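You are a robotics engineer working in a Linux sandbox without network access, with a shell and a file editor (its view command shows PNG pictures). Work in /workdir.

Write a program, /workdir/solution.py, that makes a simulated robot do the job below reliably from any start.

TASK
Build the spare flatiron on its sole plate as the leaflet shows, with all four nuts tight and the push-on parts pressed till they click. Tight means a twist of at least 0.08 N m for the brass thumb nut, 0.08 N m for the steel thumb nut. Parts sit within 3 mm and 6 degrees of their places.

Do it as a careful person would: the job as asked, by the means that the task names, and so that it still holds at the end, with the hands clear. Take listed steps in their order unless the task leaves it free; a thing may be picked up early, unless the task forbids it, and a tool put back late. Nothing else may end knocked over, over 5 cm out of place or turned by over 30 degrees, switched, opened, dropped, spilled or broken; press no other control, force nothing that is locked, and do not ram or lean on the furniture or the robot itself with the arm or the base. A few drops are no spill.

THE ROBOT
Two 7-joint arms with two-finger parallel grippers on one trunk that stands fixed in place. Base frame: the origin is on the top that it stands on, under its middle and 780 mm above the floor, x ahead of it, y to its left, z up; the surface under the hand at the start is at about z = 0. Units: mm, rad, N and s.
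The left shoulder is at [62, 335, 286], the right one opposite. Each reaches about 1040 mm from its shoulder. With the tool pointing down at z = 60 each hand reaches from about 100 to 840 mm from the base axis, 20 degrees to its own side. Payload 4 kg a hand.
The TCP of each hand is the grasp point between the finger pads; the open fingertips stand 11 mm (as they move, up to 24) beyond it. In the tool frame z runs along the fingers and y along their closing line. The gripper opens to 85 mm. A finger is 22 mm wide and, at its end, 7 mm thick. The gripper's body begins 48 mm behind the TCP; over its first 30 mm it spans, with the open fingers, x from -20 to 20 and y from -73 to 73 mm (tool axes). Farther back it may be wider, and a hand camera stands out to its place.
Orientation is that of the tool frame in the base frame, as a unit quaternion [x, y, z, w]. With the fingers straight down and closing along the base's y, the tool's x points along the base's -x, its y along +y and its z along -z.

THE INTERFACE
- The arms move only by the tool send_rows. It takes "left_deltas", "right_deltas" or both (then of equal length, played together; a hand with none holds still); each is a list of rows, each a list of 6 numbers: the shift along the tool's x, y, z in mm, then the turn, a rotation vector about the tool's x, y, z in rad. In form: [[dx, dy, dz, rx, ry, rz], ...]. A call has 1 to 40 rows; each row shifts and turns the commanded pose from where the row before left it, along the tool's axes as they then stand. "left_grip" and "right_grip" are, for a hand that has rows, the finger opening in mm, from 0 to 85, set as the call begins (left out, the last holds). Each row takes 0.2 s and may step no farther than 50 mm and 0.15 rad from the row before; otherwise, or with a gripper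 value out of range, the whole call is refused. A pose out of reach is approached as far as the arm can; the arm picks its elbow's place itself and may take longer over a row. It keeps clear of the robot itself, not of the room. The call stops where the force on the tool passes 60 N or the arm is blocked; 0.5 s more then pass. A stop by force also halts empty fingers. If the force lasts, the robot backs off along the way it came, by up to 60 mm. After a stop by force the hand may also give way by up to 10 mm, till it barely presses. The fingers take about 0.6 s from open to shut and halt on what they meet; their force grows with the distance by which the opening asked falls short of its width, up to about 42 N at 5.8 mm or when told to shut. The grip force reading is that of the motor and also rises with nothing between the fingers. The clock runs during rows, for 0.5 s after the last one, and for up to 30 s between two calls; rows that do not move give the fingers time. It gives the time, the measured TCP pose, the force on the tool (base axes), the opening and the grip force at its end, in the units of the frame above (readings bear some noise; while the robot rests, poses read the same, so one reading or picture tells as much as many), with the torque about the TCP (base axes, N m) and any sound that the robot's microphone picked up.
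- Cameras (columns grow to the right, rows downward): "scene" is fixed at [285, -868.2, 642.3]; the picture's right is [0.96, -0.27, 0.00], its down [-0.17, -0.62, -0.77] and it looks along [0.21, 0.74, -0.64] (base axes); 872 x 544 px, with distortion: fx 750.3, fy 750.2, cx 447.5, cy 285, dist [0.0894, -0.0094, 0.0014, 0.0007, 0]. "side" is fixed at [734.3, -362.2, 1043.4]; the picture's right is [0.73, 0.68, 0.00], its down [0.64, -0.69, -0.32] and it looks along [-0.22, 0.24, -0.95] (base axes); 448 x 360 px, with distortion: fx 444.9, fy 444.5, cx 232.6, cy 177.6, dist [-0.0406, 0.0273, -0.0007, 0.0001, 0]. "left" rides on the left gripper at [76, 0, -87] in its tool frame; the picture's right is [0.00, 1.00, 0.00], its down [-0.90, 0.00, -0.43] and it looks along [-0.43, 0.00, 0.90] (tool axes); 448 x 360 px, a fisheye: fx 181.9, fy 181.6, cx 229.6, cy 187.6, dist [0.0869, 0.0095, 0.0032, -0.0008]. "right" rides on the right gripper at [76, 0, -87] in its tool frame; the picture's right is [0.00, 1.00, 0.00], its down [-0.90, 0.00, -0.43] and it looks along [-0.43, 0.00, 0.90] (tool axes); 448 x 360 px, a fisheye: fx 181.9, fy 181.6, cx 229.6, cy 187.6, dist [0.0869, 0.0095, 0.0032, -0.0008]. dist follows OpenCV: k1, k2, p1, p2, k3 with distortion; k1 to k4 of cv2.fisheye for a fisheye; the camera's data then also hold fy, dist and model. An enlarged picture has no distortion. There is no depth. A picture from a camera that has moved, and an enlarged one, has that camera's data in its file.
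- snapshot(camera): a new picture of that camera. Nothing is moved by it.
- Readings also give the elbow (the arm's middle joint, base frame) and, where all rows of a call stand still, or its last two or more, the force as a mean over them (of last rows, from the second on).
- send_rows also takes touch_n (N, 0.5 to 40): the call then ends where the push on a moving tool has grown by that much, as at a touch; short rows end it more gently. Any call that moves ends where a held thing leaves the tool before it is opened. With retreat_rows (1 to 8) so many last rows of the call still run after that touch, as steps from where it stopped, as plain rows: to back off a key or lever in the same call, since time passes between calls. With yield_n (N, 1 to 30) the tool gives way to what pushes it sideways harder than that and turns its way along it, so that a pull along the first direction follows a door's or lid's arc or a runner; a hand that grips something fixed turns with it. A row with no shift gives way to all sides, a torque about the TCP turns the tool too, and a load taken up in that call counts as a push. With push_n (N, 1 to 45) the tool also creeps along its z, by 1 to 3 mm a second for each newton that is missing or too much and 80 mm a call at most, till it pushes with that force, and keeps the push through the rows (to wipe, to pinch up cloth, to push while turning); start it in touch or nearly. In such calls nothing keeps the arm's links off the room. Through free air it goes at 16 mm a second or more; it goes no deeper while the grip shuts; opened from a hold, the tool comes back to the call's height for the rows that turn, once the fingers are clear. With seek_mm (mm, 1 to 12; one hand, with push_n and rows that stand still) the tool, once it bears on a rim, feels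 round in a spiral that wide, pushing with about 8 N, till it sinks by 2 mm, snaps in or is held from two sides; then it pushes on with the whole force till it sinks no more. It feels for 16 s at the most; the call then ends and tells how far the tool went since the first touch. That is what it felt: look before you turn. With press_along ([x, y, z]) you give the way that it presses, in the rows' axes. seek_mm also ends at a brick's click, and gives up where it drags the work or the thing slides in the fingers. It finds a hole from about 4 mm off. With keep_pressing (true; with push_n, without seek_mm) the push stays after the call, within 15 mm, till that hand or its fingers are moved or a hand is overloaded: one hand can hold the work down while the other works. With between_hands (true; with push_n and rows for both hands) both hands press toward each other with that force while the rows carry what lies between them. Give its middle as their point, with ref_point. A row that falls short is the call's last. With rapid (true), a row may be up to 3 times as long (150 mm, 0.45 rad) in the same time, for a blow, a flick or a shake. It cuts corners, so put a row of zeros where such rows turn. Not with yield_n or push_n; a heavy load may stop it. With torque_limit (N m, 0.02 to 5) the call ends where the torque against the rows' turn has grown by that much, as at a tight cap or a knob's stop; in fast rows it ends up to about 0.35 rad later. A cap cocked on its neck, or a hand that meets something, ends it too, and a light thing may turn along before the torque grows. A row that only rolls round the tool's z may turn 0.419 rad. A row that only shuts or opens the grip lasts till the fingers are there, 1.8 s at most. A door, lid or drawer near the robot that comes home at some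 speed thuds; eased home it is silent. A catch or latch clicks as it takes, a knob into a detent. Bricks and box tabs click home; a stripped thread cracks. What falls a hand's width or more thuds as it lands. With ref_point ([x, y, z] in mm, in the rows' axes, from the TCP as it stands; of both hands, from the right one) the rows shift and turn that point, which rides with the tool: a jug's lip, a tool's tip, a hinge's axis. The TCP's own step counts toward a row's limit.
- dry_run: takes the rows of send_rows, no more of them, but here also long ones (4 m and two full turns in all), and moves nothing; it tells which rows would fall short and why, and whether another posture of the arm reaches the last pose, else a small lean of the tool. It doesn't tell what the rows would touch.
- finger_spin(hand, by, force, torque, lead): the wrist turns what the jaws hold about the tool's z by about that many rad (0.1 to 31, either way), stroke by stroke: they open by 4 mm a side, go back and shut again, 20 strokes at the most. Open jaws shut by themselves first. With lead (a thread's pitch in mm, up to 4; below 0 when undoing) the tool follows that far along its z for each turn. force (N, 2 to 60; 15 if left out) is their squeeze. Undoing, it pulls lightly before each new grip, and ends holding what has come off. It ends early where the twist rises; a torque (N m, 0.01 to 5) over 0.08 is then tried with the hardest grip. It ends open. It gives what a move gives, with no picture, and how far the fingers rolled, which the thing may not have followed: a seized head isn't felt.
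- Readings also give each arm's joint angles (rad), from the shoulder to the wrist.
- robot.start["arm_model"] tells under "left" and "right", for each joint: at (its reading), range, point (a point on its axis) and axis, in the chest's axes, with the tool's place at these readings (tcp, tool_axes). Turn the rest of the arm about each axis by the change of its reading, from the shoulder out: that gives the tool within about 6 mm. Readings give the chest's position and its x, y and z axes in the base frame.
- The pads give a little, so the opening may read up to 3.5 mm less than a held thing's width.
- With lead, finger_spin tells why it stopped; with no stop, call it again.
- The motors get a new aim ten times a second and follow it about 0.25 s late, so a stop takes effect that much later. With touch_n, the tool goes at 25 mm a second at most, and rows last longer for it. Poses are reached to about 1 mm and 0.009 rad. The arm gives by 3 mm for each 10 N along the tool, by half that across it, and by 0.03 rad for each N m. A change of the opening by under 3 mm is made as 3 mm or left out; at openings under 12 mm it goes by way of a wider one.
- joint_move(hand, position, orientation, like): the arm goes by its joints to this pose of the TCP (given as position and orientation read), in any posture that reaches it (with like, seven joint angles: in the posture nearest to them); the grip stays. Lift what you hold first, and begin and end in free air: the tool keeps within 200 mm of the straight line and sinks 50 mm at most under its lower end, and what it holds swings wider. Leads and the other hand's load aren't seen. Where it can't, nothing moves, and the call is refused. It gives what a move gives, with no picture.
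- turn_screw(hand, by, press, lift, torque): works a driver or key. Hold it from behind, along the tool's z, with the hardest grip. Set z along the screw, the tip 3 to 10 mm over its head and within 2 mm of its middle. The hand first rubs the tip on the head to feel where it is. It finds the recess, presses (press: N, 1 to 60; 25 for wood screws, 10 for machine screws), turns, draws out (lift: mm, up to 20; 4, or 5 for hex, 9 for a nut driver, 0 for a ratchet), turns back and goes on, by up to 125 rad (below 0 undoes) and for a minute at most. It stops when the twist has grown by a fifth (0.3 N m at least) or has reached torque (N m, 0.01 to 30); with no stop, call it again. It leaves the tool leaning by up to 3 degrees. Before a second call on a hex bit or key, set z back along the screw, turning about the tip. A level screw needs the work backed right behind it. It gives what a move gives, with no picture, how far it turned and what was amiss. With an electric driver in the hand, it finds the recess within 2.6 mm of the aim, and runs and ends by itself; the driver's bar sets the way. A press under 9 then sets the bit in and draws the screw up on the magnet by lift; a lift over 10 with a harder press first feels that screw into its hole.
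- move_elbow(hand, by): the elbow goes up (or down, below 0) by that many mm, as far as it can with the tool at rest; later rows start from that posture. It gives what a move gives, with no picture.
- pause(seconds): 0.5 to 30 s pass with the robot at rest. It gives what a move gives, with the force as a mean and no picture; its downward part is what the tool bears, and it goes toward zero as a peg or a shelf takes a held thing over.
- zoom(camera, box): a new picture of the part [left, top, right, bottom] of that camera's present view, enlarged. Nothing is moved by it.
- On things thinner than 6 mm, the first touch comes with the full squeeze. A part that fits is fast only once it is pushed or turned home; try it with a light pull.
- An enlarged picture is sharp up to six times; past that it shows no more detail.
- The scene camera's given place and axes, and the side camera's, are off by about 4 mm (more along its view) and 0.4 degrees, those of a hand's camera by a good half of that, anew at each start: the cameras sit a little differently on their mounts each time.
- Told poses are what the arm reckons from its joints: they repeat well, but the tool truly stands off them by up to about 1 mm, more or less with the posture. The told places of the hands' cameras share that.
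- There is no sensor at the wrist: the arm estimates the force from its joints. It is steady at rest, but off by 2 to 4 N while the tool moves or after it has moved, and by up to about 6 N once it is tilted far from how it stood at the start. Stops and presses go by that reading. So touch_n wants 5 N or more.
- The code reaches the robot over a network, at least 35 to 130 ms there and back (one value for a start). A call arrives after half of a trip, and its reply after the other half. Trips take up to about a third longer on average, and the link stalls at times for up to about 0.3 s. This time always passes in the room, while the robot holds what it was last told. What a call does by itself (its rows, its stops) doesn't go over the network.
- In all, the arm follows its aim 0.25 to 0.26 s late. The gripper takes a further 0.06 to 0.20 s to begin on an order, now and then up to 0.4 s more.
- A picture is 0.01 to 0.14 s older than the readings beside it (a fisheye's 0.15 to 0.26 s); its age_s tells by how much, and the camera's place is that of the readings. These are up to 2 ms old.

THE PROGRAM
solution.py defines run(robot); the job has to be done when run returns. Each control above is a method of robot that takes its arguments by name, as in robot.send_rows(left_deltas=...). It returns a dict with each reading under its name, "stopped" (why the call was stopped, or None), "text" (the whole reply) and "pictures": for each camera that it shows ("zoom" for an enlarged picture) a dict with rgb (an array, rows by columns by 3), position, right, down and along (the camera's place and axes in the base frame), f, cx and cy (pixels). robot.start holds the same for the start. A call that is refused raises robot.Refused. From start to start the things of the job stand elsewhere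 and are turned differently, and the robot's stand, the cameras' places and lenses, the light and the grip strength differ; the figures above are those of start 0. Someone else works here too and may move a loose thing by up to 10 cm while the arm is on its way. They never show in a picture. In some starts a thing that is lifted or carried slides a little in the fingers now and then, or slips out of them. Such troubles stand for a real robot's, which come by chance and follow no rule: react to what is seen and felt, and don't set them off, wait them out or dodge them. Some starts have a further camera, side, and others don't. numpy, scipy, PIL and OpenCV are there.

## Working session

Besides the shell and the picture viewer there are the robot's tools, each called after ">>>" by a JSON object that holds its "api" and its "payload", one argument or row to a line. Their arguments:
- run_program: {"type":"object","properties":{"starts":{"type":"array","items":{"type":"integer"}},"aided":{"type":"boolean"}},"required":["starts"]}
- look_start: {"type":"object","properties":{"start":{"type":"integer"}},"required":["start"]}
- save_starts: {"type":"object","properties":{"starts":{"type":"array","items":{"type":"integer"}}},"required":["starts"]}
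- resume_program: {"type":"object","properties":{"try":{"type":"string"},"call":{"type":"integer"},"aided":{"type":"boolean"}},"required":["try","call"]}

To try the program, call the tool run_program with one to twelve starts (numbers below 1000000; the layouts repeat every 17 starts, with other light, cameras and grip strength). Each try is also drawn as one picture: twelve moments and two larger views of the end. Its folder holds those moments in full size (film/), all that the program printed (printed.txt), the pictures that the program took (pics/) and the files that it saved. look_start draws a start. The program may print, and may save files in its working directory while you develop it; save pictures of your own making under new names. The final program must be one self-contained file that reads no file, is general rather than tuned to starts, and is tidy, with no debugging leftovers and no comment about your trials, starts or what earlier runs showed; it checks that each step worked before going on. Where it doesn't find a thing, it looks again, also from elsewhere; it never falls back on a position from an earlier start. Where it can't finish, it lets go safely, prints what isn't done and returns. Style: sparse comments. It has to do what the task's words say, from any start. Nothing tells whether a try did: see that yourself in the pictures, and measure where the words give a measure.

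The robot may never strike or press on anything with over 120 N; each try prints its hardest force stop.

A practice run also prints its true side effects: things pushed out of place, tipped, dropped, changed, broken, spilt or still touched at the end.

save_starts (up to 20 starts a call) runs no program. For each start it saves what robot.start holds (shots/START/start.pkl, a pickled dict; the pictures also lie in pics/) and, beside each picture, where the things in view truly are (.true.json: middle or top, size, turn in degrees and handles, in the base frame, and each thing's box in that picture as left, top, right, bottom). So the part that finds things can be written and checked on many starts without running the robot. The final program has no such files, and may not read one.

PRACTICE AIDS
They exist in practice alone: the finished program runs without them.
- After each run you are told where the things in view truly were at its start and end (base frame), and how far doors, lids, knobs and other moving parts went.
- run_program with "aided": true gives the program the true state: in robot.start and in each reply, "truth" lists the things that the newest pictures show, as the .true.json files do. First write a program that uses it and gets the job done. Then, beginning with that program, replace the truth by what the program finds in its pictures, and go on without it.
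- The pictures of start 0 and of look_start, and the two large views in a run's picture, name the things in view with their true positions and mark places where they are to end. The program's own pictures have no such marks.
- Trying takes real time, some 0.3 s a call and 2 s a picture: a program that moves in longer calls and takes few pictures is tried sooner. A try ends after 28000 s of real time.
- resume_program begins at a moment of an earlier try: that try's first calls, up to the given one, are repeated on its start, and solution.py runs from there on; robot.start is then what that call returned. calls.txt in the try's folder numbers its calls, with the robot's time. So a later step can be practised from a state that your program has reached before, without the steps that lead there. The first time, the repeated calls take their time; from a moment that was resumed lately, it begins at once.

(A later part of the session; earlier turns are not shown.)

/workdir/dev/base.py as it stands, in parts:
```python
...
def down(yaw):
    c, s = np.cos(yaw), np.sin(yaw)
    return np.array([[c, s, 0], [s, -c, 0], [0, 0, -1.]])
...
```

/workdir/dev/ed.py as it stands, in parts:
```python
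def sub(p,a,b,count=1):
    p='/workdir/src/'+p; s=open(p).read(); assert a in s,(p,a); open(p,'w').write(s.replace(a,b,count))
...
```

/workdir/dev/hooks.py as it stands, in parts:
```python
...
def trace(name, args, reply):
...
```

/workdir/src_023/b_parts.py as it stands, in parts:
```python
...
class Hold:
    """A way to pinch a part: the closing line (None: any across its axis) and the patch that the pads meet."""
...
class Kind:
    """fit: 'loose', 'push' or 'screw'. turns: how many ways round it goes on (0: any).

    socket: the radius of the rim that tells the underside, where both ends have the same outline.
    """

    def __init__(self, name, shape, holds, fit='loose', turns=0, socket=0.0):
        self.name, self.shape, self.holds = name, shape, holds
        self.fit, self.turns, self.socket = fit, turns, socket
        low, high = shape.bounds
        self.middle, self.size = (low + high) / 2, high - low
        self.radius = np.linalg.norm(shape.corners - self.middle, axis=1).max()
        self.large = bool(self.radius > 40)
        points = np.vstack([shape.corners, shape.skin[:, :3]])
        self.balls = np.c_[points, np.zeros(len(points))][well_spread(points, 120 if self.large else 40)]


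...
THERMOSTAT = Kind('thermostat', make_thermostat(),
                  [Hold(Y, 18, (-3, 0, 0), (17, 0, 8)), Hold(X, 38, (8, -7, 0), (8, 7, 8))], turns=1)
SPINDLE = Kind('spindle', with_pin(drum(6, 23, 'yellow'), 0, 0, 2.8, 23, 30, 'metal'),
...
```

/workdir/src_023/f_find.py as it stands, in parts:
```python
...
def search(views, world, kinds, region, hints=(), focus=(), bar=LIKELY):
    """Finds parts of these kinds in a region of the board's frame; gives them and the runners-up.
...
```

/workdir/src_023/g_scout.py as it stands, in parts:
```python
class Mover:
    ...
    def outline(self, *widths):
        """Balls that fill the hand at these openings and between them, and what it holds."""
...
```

```bash
cd /workdir; cat src/c_view.py | sed -n 95,181p; cat dev/data.py; cat dev/v.py
```

```text
    def tints(self, points):
        return tint(self.pick(self.soft, self.project(points)) * self.gains)

    def across(self, points, tangents):
        """Directions across edges: in space, and as doubled angles in the picture."""
        normals = unit(np.cross(tangents, points - self.eye))
        t = unit(self.project(points + 0.1 * tangents) - self.project(points))
        return normals, np.c_[t[:, 1] ** 2 - t[:, 0] ** 2, -2 * t[:, 0] * t[:, 1]]

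    def agreement(self, points, tangents, uv, blur):
        """How well the picture's edges at these pixels run like the given ones; blur is in mm."""
        t = self.gradients(blur / self.grain(points.mean(0)), uv)
        return np.maximum(np.sum(t[..., :2] * self.across(points, tangents)[1], -1), 0) / (t[..., 2] + 0.04 ** 2)

    def feel(self, points, tangents, reach):
        """For each edge point: its normal, the way to the best edge along it, and its strength."""
        normals, double = self.across(points, tangents)
        grain = self.grain(points.mean(0))
        blur = max(1.0, reach / grain / 9)
        step = blur * grain * 0.7
        k = int(np.ceil(reach / step)) + 1
        s = np.arange(-k, k + 1) * step
        t = self.gradients(blur, self.project(points[:, None] + s[:, None] * normals[:, None]))
        aligned = np.sum(t[..., :2] * double[:, None], -1)
        g = np.sqrt(np.maximum(aligned + t[..., 2], 0))
        strength = (np.maximum(aligned, 0) / (t[..., 2] + FAINT ** 2))[:, 1:-1]
        strength = strength * ((g[:, 1:-1] >= g[:, :-2]) & (g[:, 1:-1] > g[:, 2:]))
        merit = strength * np.exp(-(s[1:-1] / reach) ** 2) * (g[:, 1:-1] + 1e-6) ** 0.25
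        i, j = np.arange(len(points)), merit.argmax(1)
        a, b, c = g[i, j], g[i, j + 1], g[i, j + 2]
        fine = np.clip((a - c) / np.minimum(a - 2 * b + c, -1e-9) / 2, -0.5, 0.5)
        return normals, s[j + 1] + fine * step, strength[i, j]


def told_camera(picture):
    return pose(np.array([picture[k] for k in ('right', 'down', 'along')]).T, picture['position'])


def tint(rgb):
    """Lightness and two measures of hue."""
    return np.log(np.asarray(rgb, np.float32) + 0.08) @ OPPONENT.T


def visible_edges(shape, T, view, screens=(), most=400):
    k = shape.contour(carry(inv(T), view.eye))
    k = thinned(k[view.shows(carry(T, shape.edges[k, :3]), screens)], most)
    e = shape.edges[k]
    return carry(T, e[:, :3]), e[:, 3:6] @ T[:3, :3].T, k


def edge_gaps(shape, T, views, reach, screens):
    """Visible edge points, their normals, the gaps to the pictures' edges, and weights."""
    rows = [np.zeros((0, 9))]
    for view in views:
        points, tangents, k = visible_edges(shape, T, view, screens)
        if len(points) > 3:
            grain = view.grain(points.mean(0))
            span = max(reach, 2.5 * grain)
            normals, gaps, strength = view.feel(points, tangents, span)
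            weight = strength * np.maximum(0, 1 - (gaps / span / 1.2) ** 2) ** 2
            rows.append(np.c_[points, normals, gaps, weight, shape.edges[k, 13] / (0.15 ** 2 + grain ** 2) / 4])
    rows = np.vstack(rows)
    return rows[:, :3], rows[:, 3:6], rows[:, 6], rows[:, 7], rows[:, 8]


def fit(shape, T, views, reaches, spread, axes=np.eye(3), screens=(), pivot=None, start=None):
    """The pose near T at which the shape's edges meet the pictures'; spread is T's doubt in shift and turn."""
    pivot = np.mean(shape.bounds, 0) if pivot is None else pivot
    prior, now = 1 / np.square(spread), T if start is None else start
    for reach in reaches:
        points, normals, gaps, weight, worth = edge_gaps(shape, now, views, reach, screens)
        centre = carry(now, pivot)
        J = np.c_[normals @ axes, np.cross(points - centre, normals) @ axes]
        gone = np.r_[(centre - carry(T, pivot)) @ axes, rotvec(now[:3, :3] @ T[:3, :3].T) @ axes]
        d = np.zeros(6)
        for _ in range(4):
            w = weight * worth / (1 + ((gaps - J @ d) / (reach / 3)) ** 2) / max(1, reach)
            d = np.linalg.solve(J.T @ (J * w[:, None]) + np.diag(prior), J.T @ (w * gaps) - prior * gone)
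        R = turn(axes @ d[3:]) @ now[:3, :3]
        now = pose(R, centre + axes @ d[:3] - R @ pivot)
    return now


def support(shape, T, views, screens=(), reach=0.5):
    """The share of the shape's visible edges that the pictures bear out."""
    _, _, _, weight, worth = edge_gaps(shape, T, views, reach, screens)
    return float(weight @ worth / worth.sum()) if len(weight) > 10 else 0.0
exec(open('/workdir/dev/v.py').read()); exec(open('/workdir/dev/truth.py').read())
STARTS=(0,2,4,5,6,7,8,10,11,13,14,15)
def survey_data(n):
    V=[v for r in records(f'018_start{n}/../018_start{n}') for v in thaw(r)[0]]
    B0=pickle.load(open(f'/workdir/runs/018_start{n}/truth.pkl','rb'))[1]@shift(0,-7.5,0)
    return V,fit(BOARD.shape,B0,V,(4,3,2,1,1),[3,3,.3,1e-4,1e-4,.01])
"""v.py RUN cols scale "records" [n]: draws logged views with the fitted outlines -> pics/s.png (n: no outlines)"""
exec(open('/workdir/dev/lib.py').read())
def records(run):
    out=[]
    with open(sorted(glob.glob(f'/workdir/runs/{run}/views.pkl')or glob.glob(f'/workdir/runs/{run}*/views.pkl'))[0],'rb') as f:
        while True:
            try: out.append(pickle.load(f))
            except EOFError: return out
def thaw(r):
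    def scr(L,w=85): return [(finger_screen(round(w)) if n=='fingers' else globals()[n].shape,T,m) for n,T,m in L]
    vs=[]
    for d in r['views']:
        v=View(dict(d,rgb=cv2.imdecode(d['png'],1)),d['camera'],scr(d['screens'],d['width'])); v.tool,v.width,v.side=d['tool'],d['width'],d['side']; v.gains=d.get('gains'); v.subject=d.get('subject') if d.get('subject') is not None else v.eye-v.camera[:3,2]*v.eye[2]/v.camera[2,2]; vs.append(v)
    return vs,[(globals()[n],T) for n,T in r['bodies']],scr([s for s in r['screens'] if s[0]!='fingers'])
def draw(v,bodies,screens=(),label='',most=260,colour=(0,255,0)):
    im=v.rgb[...,::-1].copy()
    for k,T in bodies:
        for u in v.project(visible_edges(k.shape,T,v,[s for s in screens if s[0] is not k.shape or not np.allclose(s[1],T,atol=3)],most)[0]): cv2.circle(im,tuple(np.round(u*16).astype(int)),12,colour,-1,cv2.LINE_AA,4)
    cv2.putText(im,label,(3,16),0,0.55,(255,255,0),1); return im
if __name__=='__main__' and sys.argv[0].endswith('/v.py'):
    R=records(sys.argv[1]); ims=[]
    sel=sys.argv[4]
    for i in (eval(sel) if sel[0] in '[r' and sel[1] not in 'ie' else [i for i,r in enumerate(R) if sel in r['tag']]):
        vs,b,s=thaw(R[i]); ims+=[draw(v,b if len(sys.argv)<6 else [],s,f"{i} {R[i]['tag']}") for v in vs]
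    sheet(ims,'/workdir/pics/s.png',int(sys.argv[2]),float(sys.argv[3])); print(len(ims))
```

```bash
cd /workdir; grep -n "leant" runs/023_start18/log.txt | cut -c1-400; n=$(grep "leant" runs/023_start18/log.txt | head -1 | sed 's/\[\([0-9]*\) .*/\1/'); awk -v n=$n '$1>=n-14 && $1<=n+8' runs/023_start18/trace.txt | cut -c1-420; awk -v n=$n '{c=substr($1,2)+0} c>=n-30 && c<=n+40' runs/023_start18/log.txt | cut -c1-200
```

```text
235:[808 1400s]    reply send_rows {'left_deltas': '25 rows', 'left_grip': 85.0} | stopped in row 22 (left hand): the arm was blocked; the commanded pose is now the measured | the left upper arm leant on something, up to 28 N ; stops so far: 1
794 1375.5 real 3651 cpu 274 zoom {'camera': 'left', 'box': [180, 144, 275, 239]} -> None None None None None None {}
795 1375.5 real 3652 cpu 274 zoom {'camera': 'left', 'box': [176, 10, 280, 114]} -> None None None None None None {}
796 1375.5 real 3652 cpu 274 dry_run {'left_deltas': '1 rows'} -> None None None None None None {'every row is in reach': ''}
797 1377.6 real 3654 cpu 274 send_rows {'left_deltas': '5 rows', 'left_grip': 50.0} -> None [478.8, -23.6, 104.6] [-1.5, 0.3, 0.4] 50.1 [0.667, 0.759, -0.056, 1.412, 0.045, 0.972, 1.625] [291.0, 154.7, 590.8] {}
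798 1377.6 real 3655 cpu 274 zoom {'camera': 'left', 'box': [187, 206, 269, 288]} -> None None None None None None {}
799 1377.6 real 3656 cpu 274 zoom {'camera': 'left', 'box': [172, 84, 285, 196]} -> None None None None None None {}
800 1377.6 real 3658 cpu 275 dry_run {'left_deltas': '1 rows'} -> None None None None None None {'every row is in reach': ''}
801 1380.8 real 3660 cpu 275 send_rows {'left_deltas': '7 rows', 'left_grip': 85.0} -> None [442.3, -100.6, 102.5] [-0.3, 0.1, -0.2] 85.1 [0.695, 1.016, -0.073, 0.932, -0.169, 1.454, 1.398] [338.0, 105.9, 507.8] {}
802 1380.8 real 3661 cpu 275 zoom {'camera': 'left', 'box': [181, 113, 276, 207]} -> None None None None None None {}
803 1380.8 real 3661 cpu 275 dry_run {'left_deltas': '2 rows'} -> None None None None None None {'every row is in reach': ''}
804 1382.2 real 3662 cpu 275 send_rows {'left_deltas': '2 rows', 'left_grip': 85.0} -> None [442.6, -101.3, 161.6] [0.0, -0.4, -1.4] 84.8 [0.695, 0.969, -0.08, 0.836, -0.164, 1.599, 1.361] [330.0, 111.9, 525.2] {}
805 1387.7 real 3669 cpu 275 joint_move {'hand': 'left', 'position': [385.05354610866476, -58.191801669140446, 169.73883515086516], 'orientation': [-0.4812125988141187, 0.833484670388313, -0.27154693695611287, 9.990192957969283e-17], 'like': [0.20334729402532176, 0.7154864393007995, -0.8437812178903251, 2.172992269709985, 1.927732658946129, 0.3877236961366009, -0.5114640432643988]} -> None [385.0, -58.1, 169.8] [-0.5
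806 1387.7 real 3669 cpu 275 dry_run {'left_deltas': '14 rows'} -> None None None None None None {'every row is in reach': ''}
807 1394.3 real 3676 cpu 275 send_rows {'left_deltas': '25 rows', 'left_grip': 85.0} -> None [384.5, -57.9, 128.8] [-1.4, 0.9, 2.7] 85.1 [0.56, 0.485, -0.307, 2.135, 1.038, 0.016, -3.079] [228.2, 230.9, 659.1] {}
808 1400.0 real 3685 cpu 275 send_rows {'left_deltas': '25 rows', 'left_grip': 85.0} -> stopped in row 22 (left hand): the arm was blocked; the commanded pose is now the measured one [385.8, -55.1, 96.5] [-2.4, 0.2, 2.2] 85.1 [-0.009, 1.51, -1.747, 2.149, -1.232, -1.424, -3.051] [479.2, 346.9, 317.9] {'the left upper arm leant on something, up to 28 N': '', 'stops so far': 1}
809 1401.6 real 3687 cpu 275 send_rows {'left_deltas': '5 rows', 'left_grip': 85.0} -> None [385.6, -55.5, 96.3] [-2.5, 0.4, 2.2] 84.8 [-0.007, 1.508, -1.745, 2.149, -1.23, -1.424, -3.051] [479.2, 346.1, 318.0] {'stops so far': 1}
810 1404.7 real 3691 cpu 275 send_rows {'left_deltas': '6 rows', 'touch_n': 20} -> None [386.5, -56.3, 156.9] [-2.3, 0.1, 2.2] 85.1 [-0.009, 1.396, -1.859, 2.089, -1.388, -1.454, -3.009] [473.1, 347.0, 365.1] {'stops so far': 1}
811 1408.0 real 3694 cpu 275 move_elbow {'hand': 'left', 'by': 271.1243176586987} -> None [386.0, -56.3, 156.7] [-1.7, 0.6, 3.2] 85.1 [0.091, 0.611, -0.976, 2.096, -1.761, -0.377, -2.971] [296.9, 315.8, 633.0] {'stops so far': 1}
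812 1408.0 real 3694 cpu 275 dry_run {'left_deltas': '1 rows'} -> None None None None None None {'every row is in reach': ''}
813 1408.9 real 3695 cpu 275 send_rows {'left_deltas': '1 rows', 'left_grip': 85.0} -> None [385.9, -56.5, 170.3] [-1.6, 0.6, 1.1] 85.1 [0.052, 0.602, -1.033, 2.077, -1.854, -0.412, -2.882] [294.0, 326.0, 636.0] {'stops so far': 1}
814 1417.1 real 3704 cpu 275 joint_move {'hand': 'left', 'position': [344.74040990965347, -12.089215309352447, 250.48842979322976], 'orientation': [0.833484670388313, -0.481212598814119, 0.2351665457238452, -0.13577346847805638], 'like': [1.225676572778133, 0.25190229308239737, -5.934466531192114e-17, 1.9241144939021289, 0.6862743586786282, 0.8887560817777448, -0.6013853812965824]} -> None [344.7, -12.4, 250.2] [-2.3
815 1417.1 real 3704 cpu 275 dry_run {'left_deltas': '1 rows'} -> None None None None None None {'every row is in reach': ''}
816 1418.7 real 3706 cpu 275 send_rows {'left_deltas': '4 rows', 'left_grip': 85.0} -> None [344.7, -12.4, 250.1] [-2.3, 1.2, 1.4] 85.1 [1.206, 0.255, -0.017, 1.92, 0.688, 0.892, -0.604] [102.8, 233.0, 692.9] {'stops so far': 1}
[783 1365s] pins [ 0.05  0.98 -0.7 ] [-0.   -0.    0.01] 0.76 4
[783 1365s]    views #59 pins deck
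[787 1368s]   held [-0.14  0.05  1.08] [-0.06  1.82  0.09] 0.85 58.0
[787 1368s]   held [-0.17  0.07  1.27] [-0.05  1.81  0.08] 0.85 58.0
[787 1368s]    views #60 held deck
[789 1371s] touch [ 0.77 -0.42 -0.36] [-1.   0.9  2.4]
[799 1378s] inspect [ 0.88 -0.35 -0.49] [ 0.77  0.5  -0.03] 0.8
[799 1378s]    views #61 inspect deck
[799 1378s] ===== front steel nut real 3657 cpu 275
[808 1400s]    reply send_rows {'left_deltas': '25 rows', 'left_grip': 85.0} | stopped in row 22 (left hand): the arm was blocked; the commanded pose is now the measured | the left upper arm leant on 
[808 1400s] TROUBLE front steel nut stopped in row 22 (left hand): the arm was blocked; the commanded pose is now the measured one
[823 1426s] realign deck [0.77, 0.67] 0.77 0.01
[823 1426s]    views #62 realign
[832 1440s] close 2  steel_nut:76/t0 | leads bulb:55 cpu 286
[832 1440s]    views #63 close
[832 1440s]   end steel nut 0.95 0.0
[832 1440s]   end steel nut 0.89 0.0
[840 1462s] measure steel nut [ 0.18 -1.43  0.1 ] [-0.  0. -0.] [np.float64(0.85)] 0.0
[840 1462s]    views #64 pick steel nut
[840 1462s] plan True right w 17.0 tool [-0. -0. -1.] tips 1.0 merit 5.71 lean 0.0 goal [-0.27 -0.96 -0.   -0.    0.   -1.  ]
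[845 1468s] grip 16.8 42.4 [-1.6  1.   0. ] [ 0.29  0.74 -0.32]
[845 1468s] sight [array([ -0., -39.,  -0.]), array([-39.,  39.,  -0.])] [1. 1.] 33.39 18
```

```bash
cd /workdir; cat > dev/elbows.py <<'EOF'
import re,sys,glob,ast
import numpy as np
for d in sorted(glob.glob(f'/workdir/runs/{sys.argv[1]}_*')):
    steps={}
    for l in open(d+'/log.txt'):
        if '=====' in l: steps[int(l[1:].split()[0])]=l.split('===== ')[1].split(' real')[0]
    out=[];prev={};nlong=0;n=0;sing=0
    for l in open(d+'/trace.txt'):
        m=re.match(r'(\d+) \S+ real \d+ cpu \d+ (\w+) (\{.*?\}) -> .*?(\[[^\[]*?\]) (\[[^\[]*?\]) (\S+) (\[[^\[]*?\]) (\[[^\[]*?\]) \{',l)
        if not m: continue
        side='left' if 'left' in m[3] else 'right'; p,q,e=(np.array(ast.literal_eval(m[k])) for k in (4,7,8)); c=int(m[1])
        rows=re.search(r'(\d+) rows',m[3]); rows=int(rows[1]) if rows else 0
        n+=1; sing+=abs(q[5])<.25
        step=steps[max([k for k in steps if k<c],default=min(steps))]
        if e[2]<(400 if side=='left' else 330) or abs(q[6])>2.95 or abs(q[4])>2.95 or side in prev and prev[side][2]-e[2]>170 and m[2]=='send_rows' and abs(q[3])>1.2:
            out.append(f'   {c} {step} {m[2]} {side} {rows}r p {p.round()} q {q.round(1)} e {e.round()} was {prev.get(side,e)[2]:.0f}')
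        prev[side]=e
    print(d[-7:],n,'near-singular',sing,len(out)); print('\n'.join(out[:14]))
EOF
python3 dev/elbows.py 023
```

```text
start18 828 near-singular 6 6
   566 spindle send_rows right 26r p [ 483. -105.   85.] q [-0.4  1.4 -0.6  1.3 -0.5  1.4  2.3] e [ 441. -490.  366.] was 641
   807 front steel nut send_rows left 25r p [384. -58. 129.] q [ 0.6  0.5 -0.3  2.1  1.   0.  -3.1] e [228. 231. 659.] was 596
   808 front steel nut send_rows left 25r p [386. -55.  96.] q [-0.   1.5 -1.7  2.1 -1.2 -1.4 -3.1] e [479. 347. 318.] was 659
   809 front steel nut send_rows left 5r p [386. -56.  96.] q [-0.   1.5 -1.7  2.1 -1.2 -1.4 -3.1] e [479. 346. 318.] was 318
   810 front steel nut send_rows left 6r p [386. -56. 157.] q [-0.   1.4 -1.9  2.1 -1.4 -1.5 -3. ] e [473. 347. 365.] was 318
   811 front steel nut move_elbow left 0r p [386. -56. 157.] q [ 0.1  0.6 -1.   2.1 -1.8 -0.4 -3. ] e [297. 316. 633.] was 365
start19 908 near-singular 8 6
   657 spindle send_rows right 22r p [446. -71.  85.] q [-0.4  1.4 -0.8  1.4 -0.4  1.2  2.3] e [ 435. -505.  362.] was 643
   1093 rear steel nut send_rows right 36r p [521. -75.  54.] q [-0.4  1.5 -1.3  1.3  0.5  1.2  1.6] e [ 437. -513.  324.] was 590
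   1095 rear steel nut send_rows right 1r p [520. -74.  47.] q [-0.4  1.5 -1.3  1.3  0.5  1.2  1.6] e [ 439. -511.  319.] was 324
   1096 rear steel nut send_rows right 6r p [520. -74.  34.] q [-0.4  1.5 -1.3  1.3  0.5  1.1  1.6] e [ 440. -510.  311.] was 319
   1097 rear steel nut send_rows right 2r p [520. -75.  34.] q [-0.4  1.5 -1.3  1.3  0.5  1.1  1.6] e [ 440. -510.  311.] was 311
   1098 rear steel nut send_rows right 2r p [532. -94.  53.] q [-0.4  1.5 -1.3  1.3  0.5  1.2  1.6] e [ 435. -518.  322.] was 311
start20 916 near-singular 7 3
   322 right brass nut move_elbow right 0r p [ 480. -198.   91.] q [-0.4  0.7 -0.4  1.9 -0.5  0.6  3. ] e [ 309. -434.  609.] was 564
   693 spindle send_rows right 25r p [ 463. -105.   83.] q [-0.8  2.  -1.6  1.6  0.7  1.   1.4] e [ 319. -622.  128.] was 500
   1459 bulb send_rows right 19r p [554.  -9. 165.] q [-0.5  1.4 -1.   1.6 -0.9  0.8 -0.6] e [ 419. -542.  343.] was 576
start22 849 near-singular 2 1
   612 block send_rows right 27r p [ 426. -198.   61.] q [-0.7  1.4 -1.4  1.8  0.8  1.1  1.3] e [ 354. -617.  378.] was 574
start23 886 near-singular 0 2
   1389 bulb send_rows right 35r p [500. -58. 165.] q [-0.7  1.7 -1.4  1.5  0.   1.   1.8] e [ 381. -595.  223.] was 552
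   1485 cap send_rows right 34r p [523.  -4. 180.] q [-0.5  1.6 -1.2  1.4 -0.3  1.   2. ] e [ 429. -532.  276.] was 518
start25 852 near-singular 2 0

start26 814 near-singular 1 16
   1313 sleeve send_rows right 21r p [ 504. -107.  171.] q [-0.6  1.6 -1.2  1.2 -0.1  1.4  1.9] e [ 411. -561.  294.] was 497
   1361 cap send_rows right 31r p [523.  -7. 178.] q [-0.5  1.9 -1.7  1.4 -2.7 -1.   1.4] e [ 395. -538.  137.] was 416
   1363 cap move_elbow right 0r p [522.  -7. 178.] q [-0.5  1.8 -1.5  1.4 -3.  -0.9  1.7] e [ 409. -552.  206.] was 137
   1365 cap send_rows right 6r p [562.   4. 218.] q [-0.5  1.8 -1.7  1.3 -2.9 -1.   1.5] e [ 425. -522.  202.] was 206
   1367 cap move_elbow right 0r p [561.   4. 218.] q [-0.5  1.7 -1.5  1.3 -3.1 -1.   1.7] e [ 429. -526.  231.] was 202
   1369 cap send_rows right 6r p [523.  -6. 174.] q [-0.5  1.9 -1.6  1.4 -2.8 -1.   1.6] e [ 400. -545.  163.] was 231
   1371 cap send_rows right 2r p [522.  -6. 169.] q [-0.5  1.9 -1.6  1.4 -2.8 -1.   1.6] e [ 400. -546.  164.] was 163
   1372 cap send_rows right 7r p [522.  -5. 148.] q [-0.5  1.9 -1.6  1.4 -2.8 -1.   1.6] e [ 397. -542.  149.] was 164
   1373 cap send_rows right 4r p [522.  -5. 148.] q [-0.5  1.9 -1.6  1.4 -2.8 -1.   1.6] e [ 397. -542.  148.] was 149
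   1374 cap send_rows right 5r p [522.  -5. 147.] q [-0.5  1.9 -1.6  1.4 -2.8 -1.   1.6] e [ 396. -542.  145.] was 148
   1375 cap send_rows right 8r p [522.  -5. 146.] q [-0.5  1.9 -1.6  1.4 -2.8 -1.   1.6] e [ 394. -541.  141.] was 145
   1376 cap send_rows right 5r p [522.  -5. 146.] q [-0.5  1.9 -1.6  1.4 -2.8 -1.   1.6] e [ 396. -541.  145.] was 141
   1377 cap send_rows right 2r p [522.  -5. 146.] q [-0.5  1.9 -1.6  1.4 -2.8 -1.   1.6] e [ 397. -542.  148.] was 145
   1378 cap send_rows right 2r p [530. -35. 146.] q [-0.6  1.9 -1.6  1.4 -2.8 -1.   1.6] e [ 388. -556.  149.] was 148
start28 845 near-singular 0 2
   565 spindle send_rows right 32r p [ 482. -106.   85.] q [-0.5  1.6 -1.1  1.3 -0.1  1.3  2. ] e [ 417. -552.  290.] was 610
   1219 handle send_rows right 7r p [479.  37. 163.] q [ 0.9  0.7  0.3  1.3 -0.2  1.1 -3. ] e [ 245. -126.  604.] was 599
start29 794 near-singular 4 3
   547 spindle send_rows right 35r p [447. -70.  86.] q [-0.6  1.7 -1.3  1.4  0.2  1.1  1.8] e [ 404. -569.  243.] was 596
   1198 bulb send_rows right 28r p [491.  31. 164.] q [-0.2  1.5 -0.9  1.2 -0.5  1.3  2.2] e [ 464. -441.  327.] was 529
   1334 cap send_rows right 28r p [492.  31. 180.] q [-0.3  1.6 -1.1  1.2 -0.3  1.3  2. ] e [ 461. -457.  300.] was 479
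start30 924 near-singular 2 11
   590 spindle send_rows right 26r p [545. -71.  86.] q [-0.3  1.5 -0.7  1.  -0.4  1.5  2.2] e [ 460. -454.  327.] was 577
   715 fuse send_rows right 23r p [456. -89.  72.] q [-0.1  1.  -1.2  1.7  1.1  1.2  3. ] e [ 417. -376.  504.] was 643
   717 fuse move_elbow right 0r p [456. -89.  72.] q [-0.1  1.  -1.2  1.7  1.   1.1  3. ] e [ 413. -371.  512.] was 504
   721 fuse move_elbow right 0r p [396. -35.  72.] q [ 0.2  0.8 -0.8  1.8  0.8  0.9  3.1] e [ 358. -276.  578.] was 511
   723 fuse send_rows right 12r p [422. -78.  69.] q [-0.   1.  -1.1  1.8  1.   1.1  3. ] e [ 402. -352.  530.] was 578
   725 fuse send_rows right 2r p [422. -78.  64.] q [-0.   1.  -1.1  1.8  1.   1.   3. ] e [ 404. -351.  527.] was 530
   732 fuse send_rows right 2r p [422. -79.  85.] q [-0.   0.9 -1.1  1.8  1.   1.1  3. ] e [ 395. -353.  539.] was 524
   733 fuse move_elbow right 0r p [422. -79.  85.] q [-0.   0.9 -1.   1.8  0.9  1.   3. ] e [ 381. -340.  558.] was 539
   735 fuse send_rows right 5r p [423. -79. 161.] q [-0.1  0.9 -1.3  1.7  0.9  1.3  3. ] e [ 383. -377.  551.] was 558
   1010 rear steel nut send_rows right 7r p [ 556. -109.   34.] q [-0.4  1.5 -1.2  1.1  0.4  1.3  1.7] e [ 441. -504.  325.] was 334
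   1011 rear steel nut send_rows right 2r p [ 556. -109.   34.] q [-0.4  1.5 -1.2  1.1  0.4  1.3  1.7] e [ 441. -503.  327.] was 325
start32 963 near-singular 0 5
   747 spindle send_rows right 31r p [ 460. -104.   85.] q [-0.8  1.7 -1.3  1.7  0.3  0.9  1.7] e [ 340. -637.  217.] was 596
   1105 rear steel nut send_rows right 6r p [584.  89.  34.] q [ 0.1  1.5 -1.   0.8  0.2  1.2  1.7] e [ 479. -317.  322.] was 330
   1106 rear steel nut send_rows right 2r p [584.  89.  34.] q [ 0.1  1.5 -1.   0.8  0.2  1.2  1.7] e [ 479. -317.  322.] was 322
   1423 bulb send_rows right 19r p [551.  -7. 165.] q [-0.5  1.4 -0.9  1.6 -1.   0.8 -0.6] e [ 424. -527.  361.] was 561
   1492 sleeve send_rows right 32r p [ 505. -108.  171.] q [-0.5  1.5 -1.1  1.2 -0.2  1.4  2. ] e [ 420. -545.  322.] was 423
start33 832 near-singular 5 2
   606 spindle send_rows right 22r p [ 481. -105.   86.] q [-0.6  1.8 -1.4  1.3  0.3  1.3  1.7] e [ 397. -571.  213.] was 507
   1367 sleeve send_rows right 38r p [ 504. -109.  167.] q [-0.6  1.7 -1.4  1.2  0.1  1.4  1.7] e [ 408. -565.  250.] was 486
```

```bash
cd /workdir; python3 - <<'EOF'
import re,glob
for d in sorted(glob.glob('runs/023_*')):
    out=[];cur=[]
    for l in open(d+'/log.txt'):
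        if '=====' in l:
            if cur: out.append(step[:11]+': '+' '.join(cur))
            step=l.split('===== ')[1].split(' real')[0]; cur=[]; yaw=None
        m=re.search(r'nut truth (\S+) (\S+)',l)
        if m: cur.append(f'{m[2]}')
        m=re.search(r'\] nut (\S+) (\S+)',l)
        if m: cur.append(f'[h{m[1]}]')
        m=re.search(r'\] strokes (\S+) \S+ (\S+)',l)
        if m: cur.append(f'({m[1][0]}{m[2]})')
    print(d[-2:]); print('   '+'\n   '.join(out))
EOF
grep -h -E "TROUBLE|REFUSED" runs/023_*/log.txt | cut -c1-150 | sed 's/^\[[0-9]* [0-9]*s\] //' | sort | uniq -c
```

```text
18
   left brass : (r2.09) [h-0.41] 162.0 162.0 162.0 162.0 142.0 [h0.2]
   right brass: (r2.09) [h0.44] -36.0 -36.0 -36.0 -37.0 -37.0 -37.0 -50.0 [h0.15]
   front steel: (r2.79) [h-0.41] 40.0 39.0 39.0 39.0 22.0 [h0.58]
   rear steel : (r2.79) [h1.12] -142.0 -143.0 -143.0 -143.0 -143.0 -143.0 -159.0 [h0.59]
19
   left brass : (r2.09) [h0.23] 104.0 104.0 104.0 103.0 103.0 81.0 [h0.62]
   right brass: (r2.09) [h-0.19] -68.0 -68.0 -68.0 -69.0 -89.0 [h-0.24]
   front steel: (r2.79) [h1.66] -20.0 -20.0 -20.0 -21.0 -21.0 -21.0 -21.0 -21.0 -39.0 [h1.36]
   rear steel : (r2.79) [h0.87] 9.0 9.0 8.0 8.0 8.0 8.0 -12.0 [h0.05]
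20
   left brass : (r2.09) [h0.42] 124.0 123.0 123.0 123.0 123.0 123.0 107.0 [h0.79]
   right brass: (r1.89) [h0.58] 163.0 163.0 163.0 162.0 162.0 162.0 162.0 146.0 [h0.09]
   front steel: (r2.79) [h0.8] 39.0 38.0 38.0 38.0 38.0 37.0 20.0 [h-0.32]
   rear steel : (r2.79) [h0.45] -82.0 -83.0 -83.0 -83.0 -95.0 [h0.06]
22
   left brass : (r2.09) [h0.01] -174.0 -174.0 -174.0 -174.0 172.0 [h-0.18]
   right brass: (r2.09) [h-0.66] -178.0 -178.0 -178.0 -178.0 167.0 [h0.18]
   front steel: (r2.79) [h0.57] 102.0 102.0 102.0 101.0 101.0 89.0 [h-0.29]
   rear steel : (r2.79) [h0.18] -154.0 -156.0 -156.0 -156.0 -172.0 [h0.1]
23
   left brass : (r2.09) [h0.61] 154.0 154.0 154.0 154.0 153.0 153.0 153.0 136.0 [h-0.03]
   right brass: (r2.09) [h-0.49] 169.0 169.0 169.0 169.0 169.0 152.0 [h0.13]
   front steel: (r2.79) [h0.49] -147.0 -147.0 -147.0 -147.0 -147.0 -167.0 [h0.16]
   rear steel : (r2.79) [h0.04] -110.0 -111.0 -111.0 -129.0 [h-0.62]
25
   left brass : (r1.99) [h-0.23] 36.0 36.0 36.0 36.0 22.0 [h-0.11]
   right brass: (r2.09) [h0.45] 111.0 111.0 111.0 111.0 111.0 111.0 98.0 [h0.69]
   front steel: (r2.79) [h0.61] 128.0 128.0 128.0 127.0 128.0 111.0 [h0.14]
   rear steel : (r2.79) [h1.0] 35.0 35.0 35.0 35.0 35.0 35.0 20.0 [h0.63]
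26
   left brass : (r2.09) [h-0.44] 105.0 105.0 104.0 104.0 82.0 [h-0.59]
   right brass: (r2.09) [h0.19] -104.0 -105.0 -105.0 -105.0 -105.0 -125.0 [h0.23]
   front steel: (r2.79) [h-0.23] 120.0 119.0 119.0 119.0 96.0 [h-0.19]
   rear steel : (r2.79) [h-0.15] 163.0 163.0 163.0 143.0 [h-0.21]
28
   left brass : (r1.99) [h-0.09] 175.0 174.0 174.0 174.0 158.0 [h-0.42]
   right brass: (r2.09) [h0.3] -99.0 -99.0 -99.0 -99.0 -99.0 -113.0 [h0.74]
   front steel: (r2.79) [h-0.17] 89.0 89.0 89.0 74.0 [h0.07]
   rear steel : (r2.79) [h-0.72] 56.0 56.0 56.0 45.0 [h-0.13]
29
   left brass : (r1.99) [h0.12] 73.0 73.0 72.0 72.0 72.0 51.0 [h0.49]
   right brass: (r2.09) [h0.43] -47.0 -47.0 -47.0 -47.0 -48.0 -48.0 -67.0 [h0.33]
   front steel: (r2.79) [h0.15] -177.0 -177.0 -177.0 -177.0 160.0 [h0.43]
   rear steel : (r2.79) [h0.23] -80.0 -80.0 -80.0 -81.0 -102.0 [h-0.09]
30
   left brass : (r1.99) [h-0.69] -178.0 -178.0 -178.0 179.0 158.0 [h-0.14]
   right brass: (r2.09) [h0.28] -10.0 -10.0 -10.0 -10.0 -10.0 -31.0 [h0.49]
   front steel: (r2.79) [h1.7] 88.0 88.0 88.0 88.0 87.0 87.0 87.0 87.0 87.0 66.0 [h0.49]
   rear steel : (r2.79) [h0.79] 115.0 115.0 114.0 114.0 114.0 93.0 [h0.7]
32
   left brass : (r2.09) [h0.04] 96.0 96.0 96.0 95.0 74.0 [h-0.47]
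   right brass: (r2.09) [h1.06] -92.0 -93.0 -93.0 -93.0 -93.0 -93.0 -93.0 -94.0 -112.0 [h0.74]
   front steel: (r2.79) [h-0.0] -96.0 -96.0 -96.0 -96.0 -118.0 [h-0.42]
   rear steel : (r2.79) [h0.54] -20.0 -20.0 -20.0 -20.0 -20.0 -41.0 [h0.32]
33
   left brass : (r2.09) [h-0.33] 90.0 90.0 89.0 89.0 73.0 [h0.95]
   right brass: (r2.09) [h0.06] -136.0 -136.0 -136.0 -136.0 -156.0 [h0.51]
   front steel: (r2.79) [h-0.48] 54.0 54.0 54.0 37.0 [h0.37]
   rear steel : (r2.79) [h0.24] -173.0 -174.0 -174.0 -174.0 165.0 [h0.31]
      1 REFUSED right [ 508.3 -132.3  163.1] [ 0.4   0.81 -0.06  1.16  0.07  1.52  2.14] [ 480.1  -197.77  169.87] [-0.07  0.65 -0.    1.93  2.32 -
      1 TROUBLE block the part slid in the fingers
      1 TROUBLE cover the fingers did not close on the part
      1 TROUBLE deck the part slid in the fingers
      1 TROUBLE front steel nut stopped in row 22 (left hand): the arm was blocked; the commanded pose is now the measured one
      1 TROUBLE fuse the part is not where it was
      1 TROUBLE handle the part slid in the fingers
      1 TROUBLE left brass nut the part is not where it was
      1 TROUBLE sleeve the fingers did not close on the part
      1 TROUBLE sleeve the part slid in the fingers
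      1 TROUBLE spindle its pins are not where they were
      1 TROUBLE spindle the part is not where it was
      2 TROUBLE thermostat it is not on its pins
```

```bash
cd /workdir; cat dev/ed.py; cat > /tmp/e1.py <<'EOF'
exec(open('/workdir/dev/ed.py').read())
sub('b_parts','''    socket: the radius of the rim that tells the underside, where both ends have the same outline.
    """

    def __init__(self, name, shape, holds, fit='loose', turns=0, socket=0.0):
        self.name, self.shape, self.holds = name, shape, holds
        self.fit, self.turns, self.socket = fit, turns, socket
''','''    socket: the radius of the rim that tells the underside, where both ends have the same outline.
    droop: how far it may hang over on its pins till the next part weighs it down.
    """

    def __init__(self, name, shape, holds, fit='loose', turns=0, socket=0.0, droop=0.0):
        self.name, self.shape, self.holds = name, shape, holds
        self.fit, self.turns, self.socket, self.droop = fit, turns, socket, droop
''')
sub('b_parts','''Hold(X, 38, (8, -7, 0), (8, 7, 8))], turns=1)''','''Hold(X, 38, (8, -7, 0), (8, 7, 8))], turns=1, droop=0.1)''')
EOF
sed -n 1,20p dev/ed.py >/dev/null
```

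```text
def sub(p,a,b,count=1):
    p='/workdir/src/'+p; s=open(p).read(); assert a in s,(p,a); open(p,'w').write(s.replace(a,b,count))
def between(p,a,b,new):
    p='/workdir/src/'+p; s=open(p).read(); i=s.index(a); j=s.index(b,i) if b else len(s); open(p,'w').write(s[:i]+new+s[j:])
```

```bash
cd /workdir; grep -h -o "'heard': [^}]*" runs/02*/trace.txt | cut -c1-100| sort | uniq -c; grep -h "reply" runs/023_*/log.txt | grep -v "heard: snap$" | cut -c1-260 | head -20
```

```text
    111 'heard': 'snap'
      5 'heard': 'snap', 'stops so far': 1
      1 'heard': 'snap, snap'
      2 'heard': 'thud, thud'
[808 1400s]    reply send_rows {'left_deltas': '25 rows', 'left_grip': 85.0} | stopped in row 22 (left hand): the arm was blocked; the commanded pose is now the measured | the left upper arm leant on something, up to 28 N ; stops so far: 1
[1123 2072s]    reply send_rows {'right_deltas': '8 rows'} |  | heard: snap ; stops so far: 1
[1233 2233s]    reply send_rows {'right_deltas': '8 rows'} |  | heard: snap ; stops so far: 1
[1279 2292s]    reply send_rows {'right_deltas': '8 rows'} |  | heard: snap ; stops so far: 1
[1332 2364s]    reply send_rows {'right_deltas': '7 rows'} |  | heard: snap ; stops so far: 1
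[1405 2463s]    reply send_rows {'right_deltas': '8 rows'} |  | heard: snap ; stops so far: 1
[1233 2121s]    reply send_rows {'right_deltas': '8 rows'} |  | heard: snap, snap
[1363 2295s]    reply move_elbow {'hand': 'right', 'by': 304.6618337692281} |  | right hand out of reach, approached as far as the arm can: row 1
[1367 2299s]    reply move_elbow {'hand': 'right', 'by': 250.3413652790319} |  | right hand out of reach, approached as far as the arm can: row 1
[1379 2314s]    reply move_elbow {'hand': 'right', 'by': 267.21006328514454} |  | right hand out of reach, approached as far as the arm can: row 1
[717 1247s]    reply move_elbow {'hand': 'right', 'by': 114.59059598123679} |  | right hand out of reach, approached as far as the arm can: row 1
[721 1252s]    reply move_elbow {'hand': 'right', 'by': 104.68357475944936} |  | right hand out of reach, approached as far as the arm can: row 1
[733 1267s]    reply move_elbow {'hand': 'right', 'by': 93.86629895394151} |  | right hand out of reach, approached as far as the arm can: row 1
```

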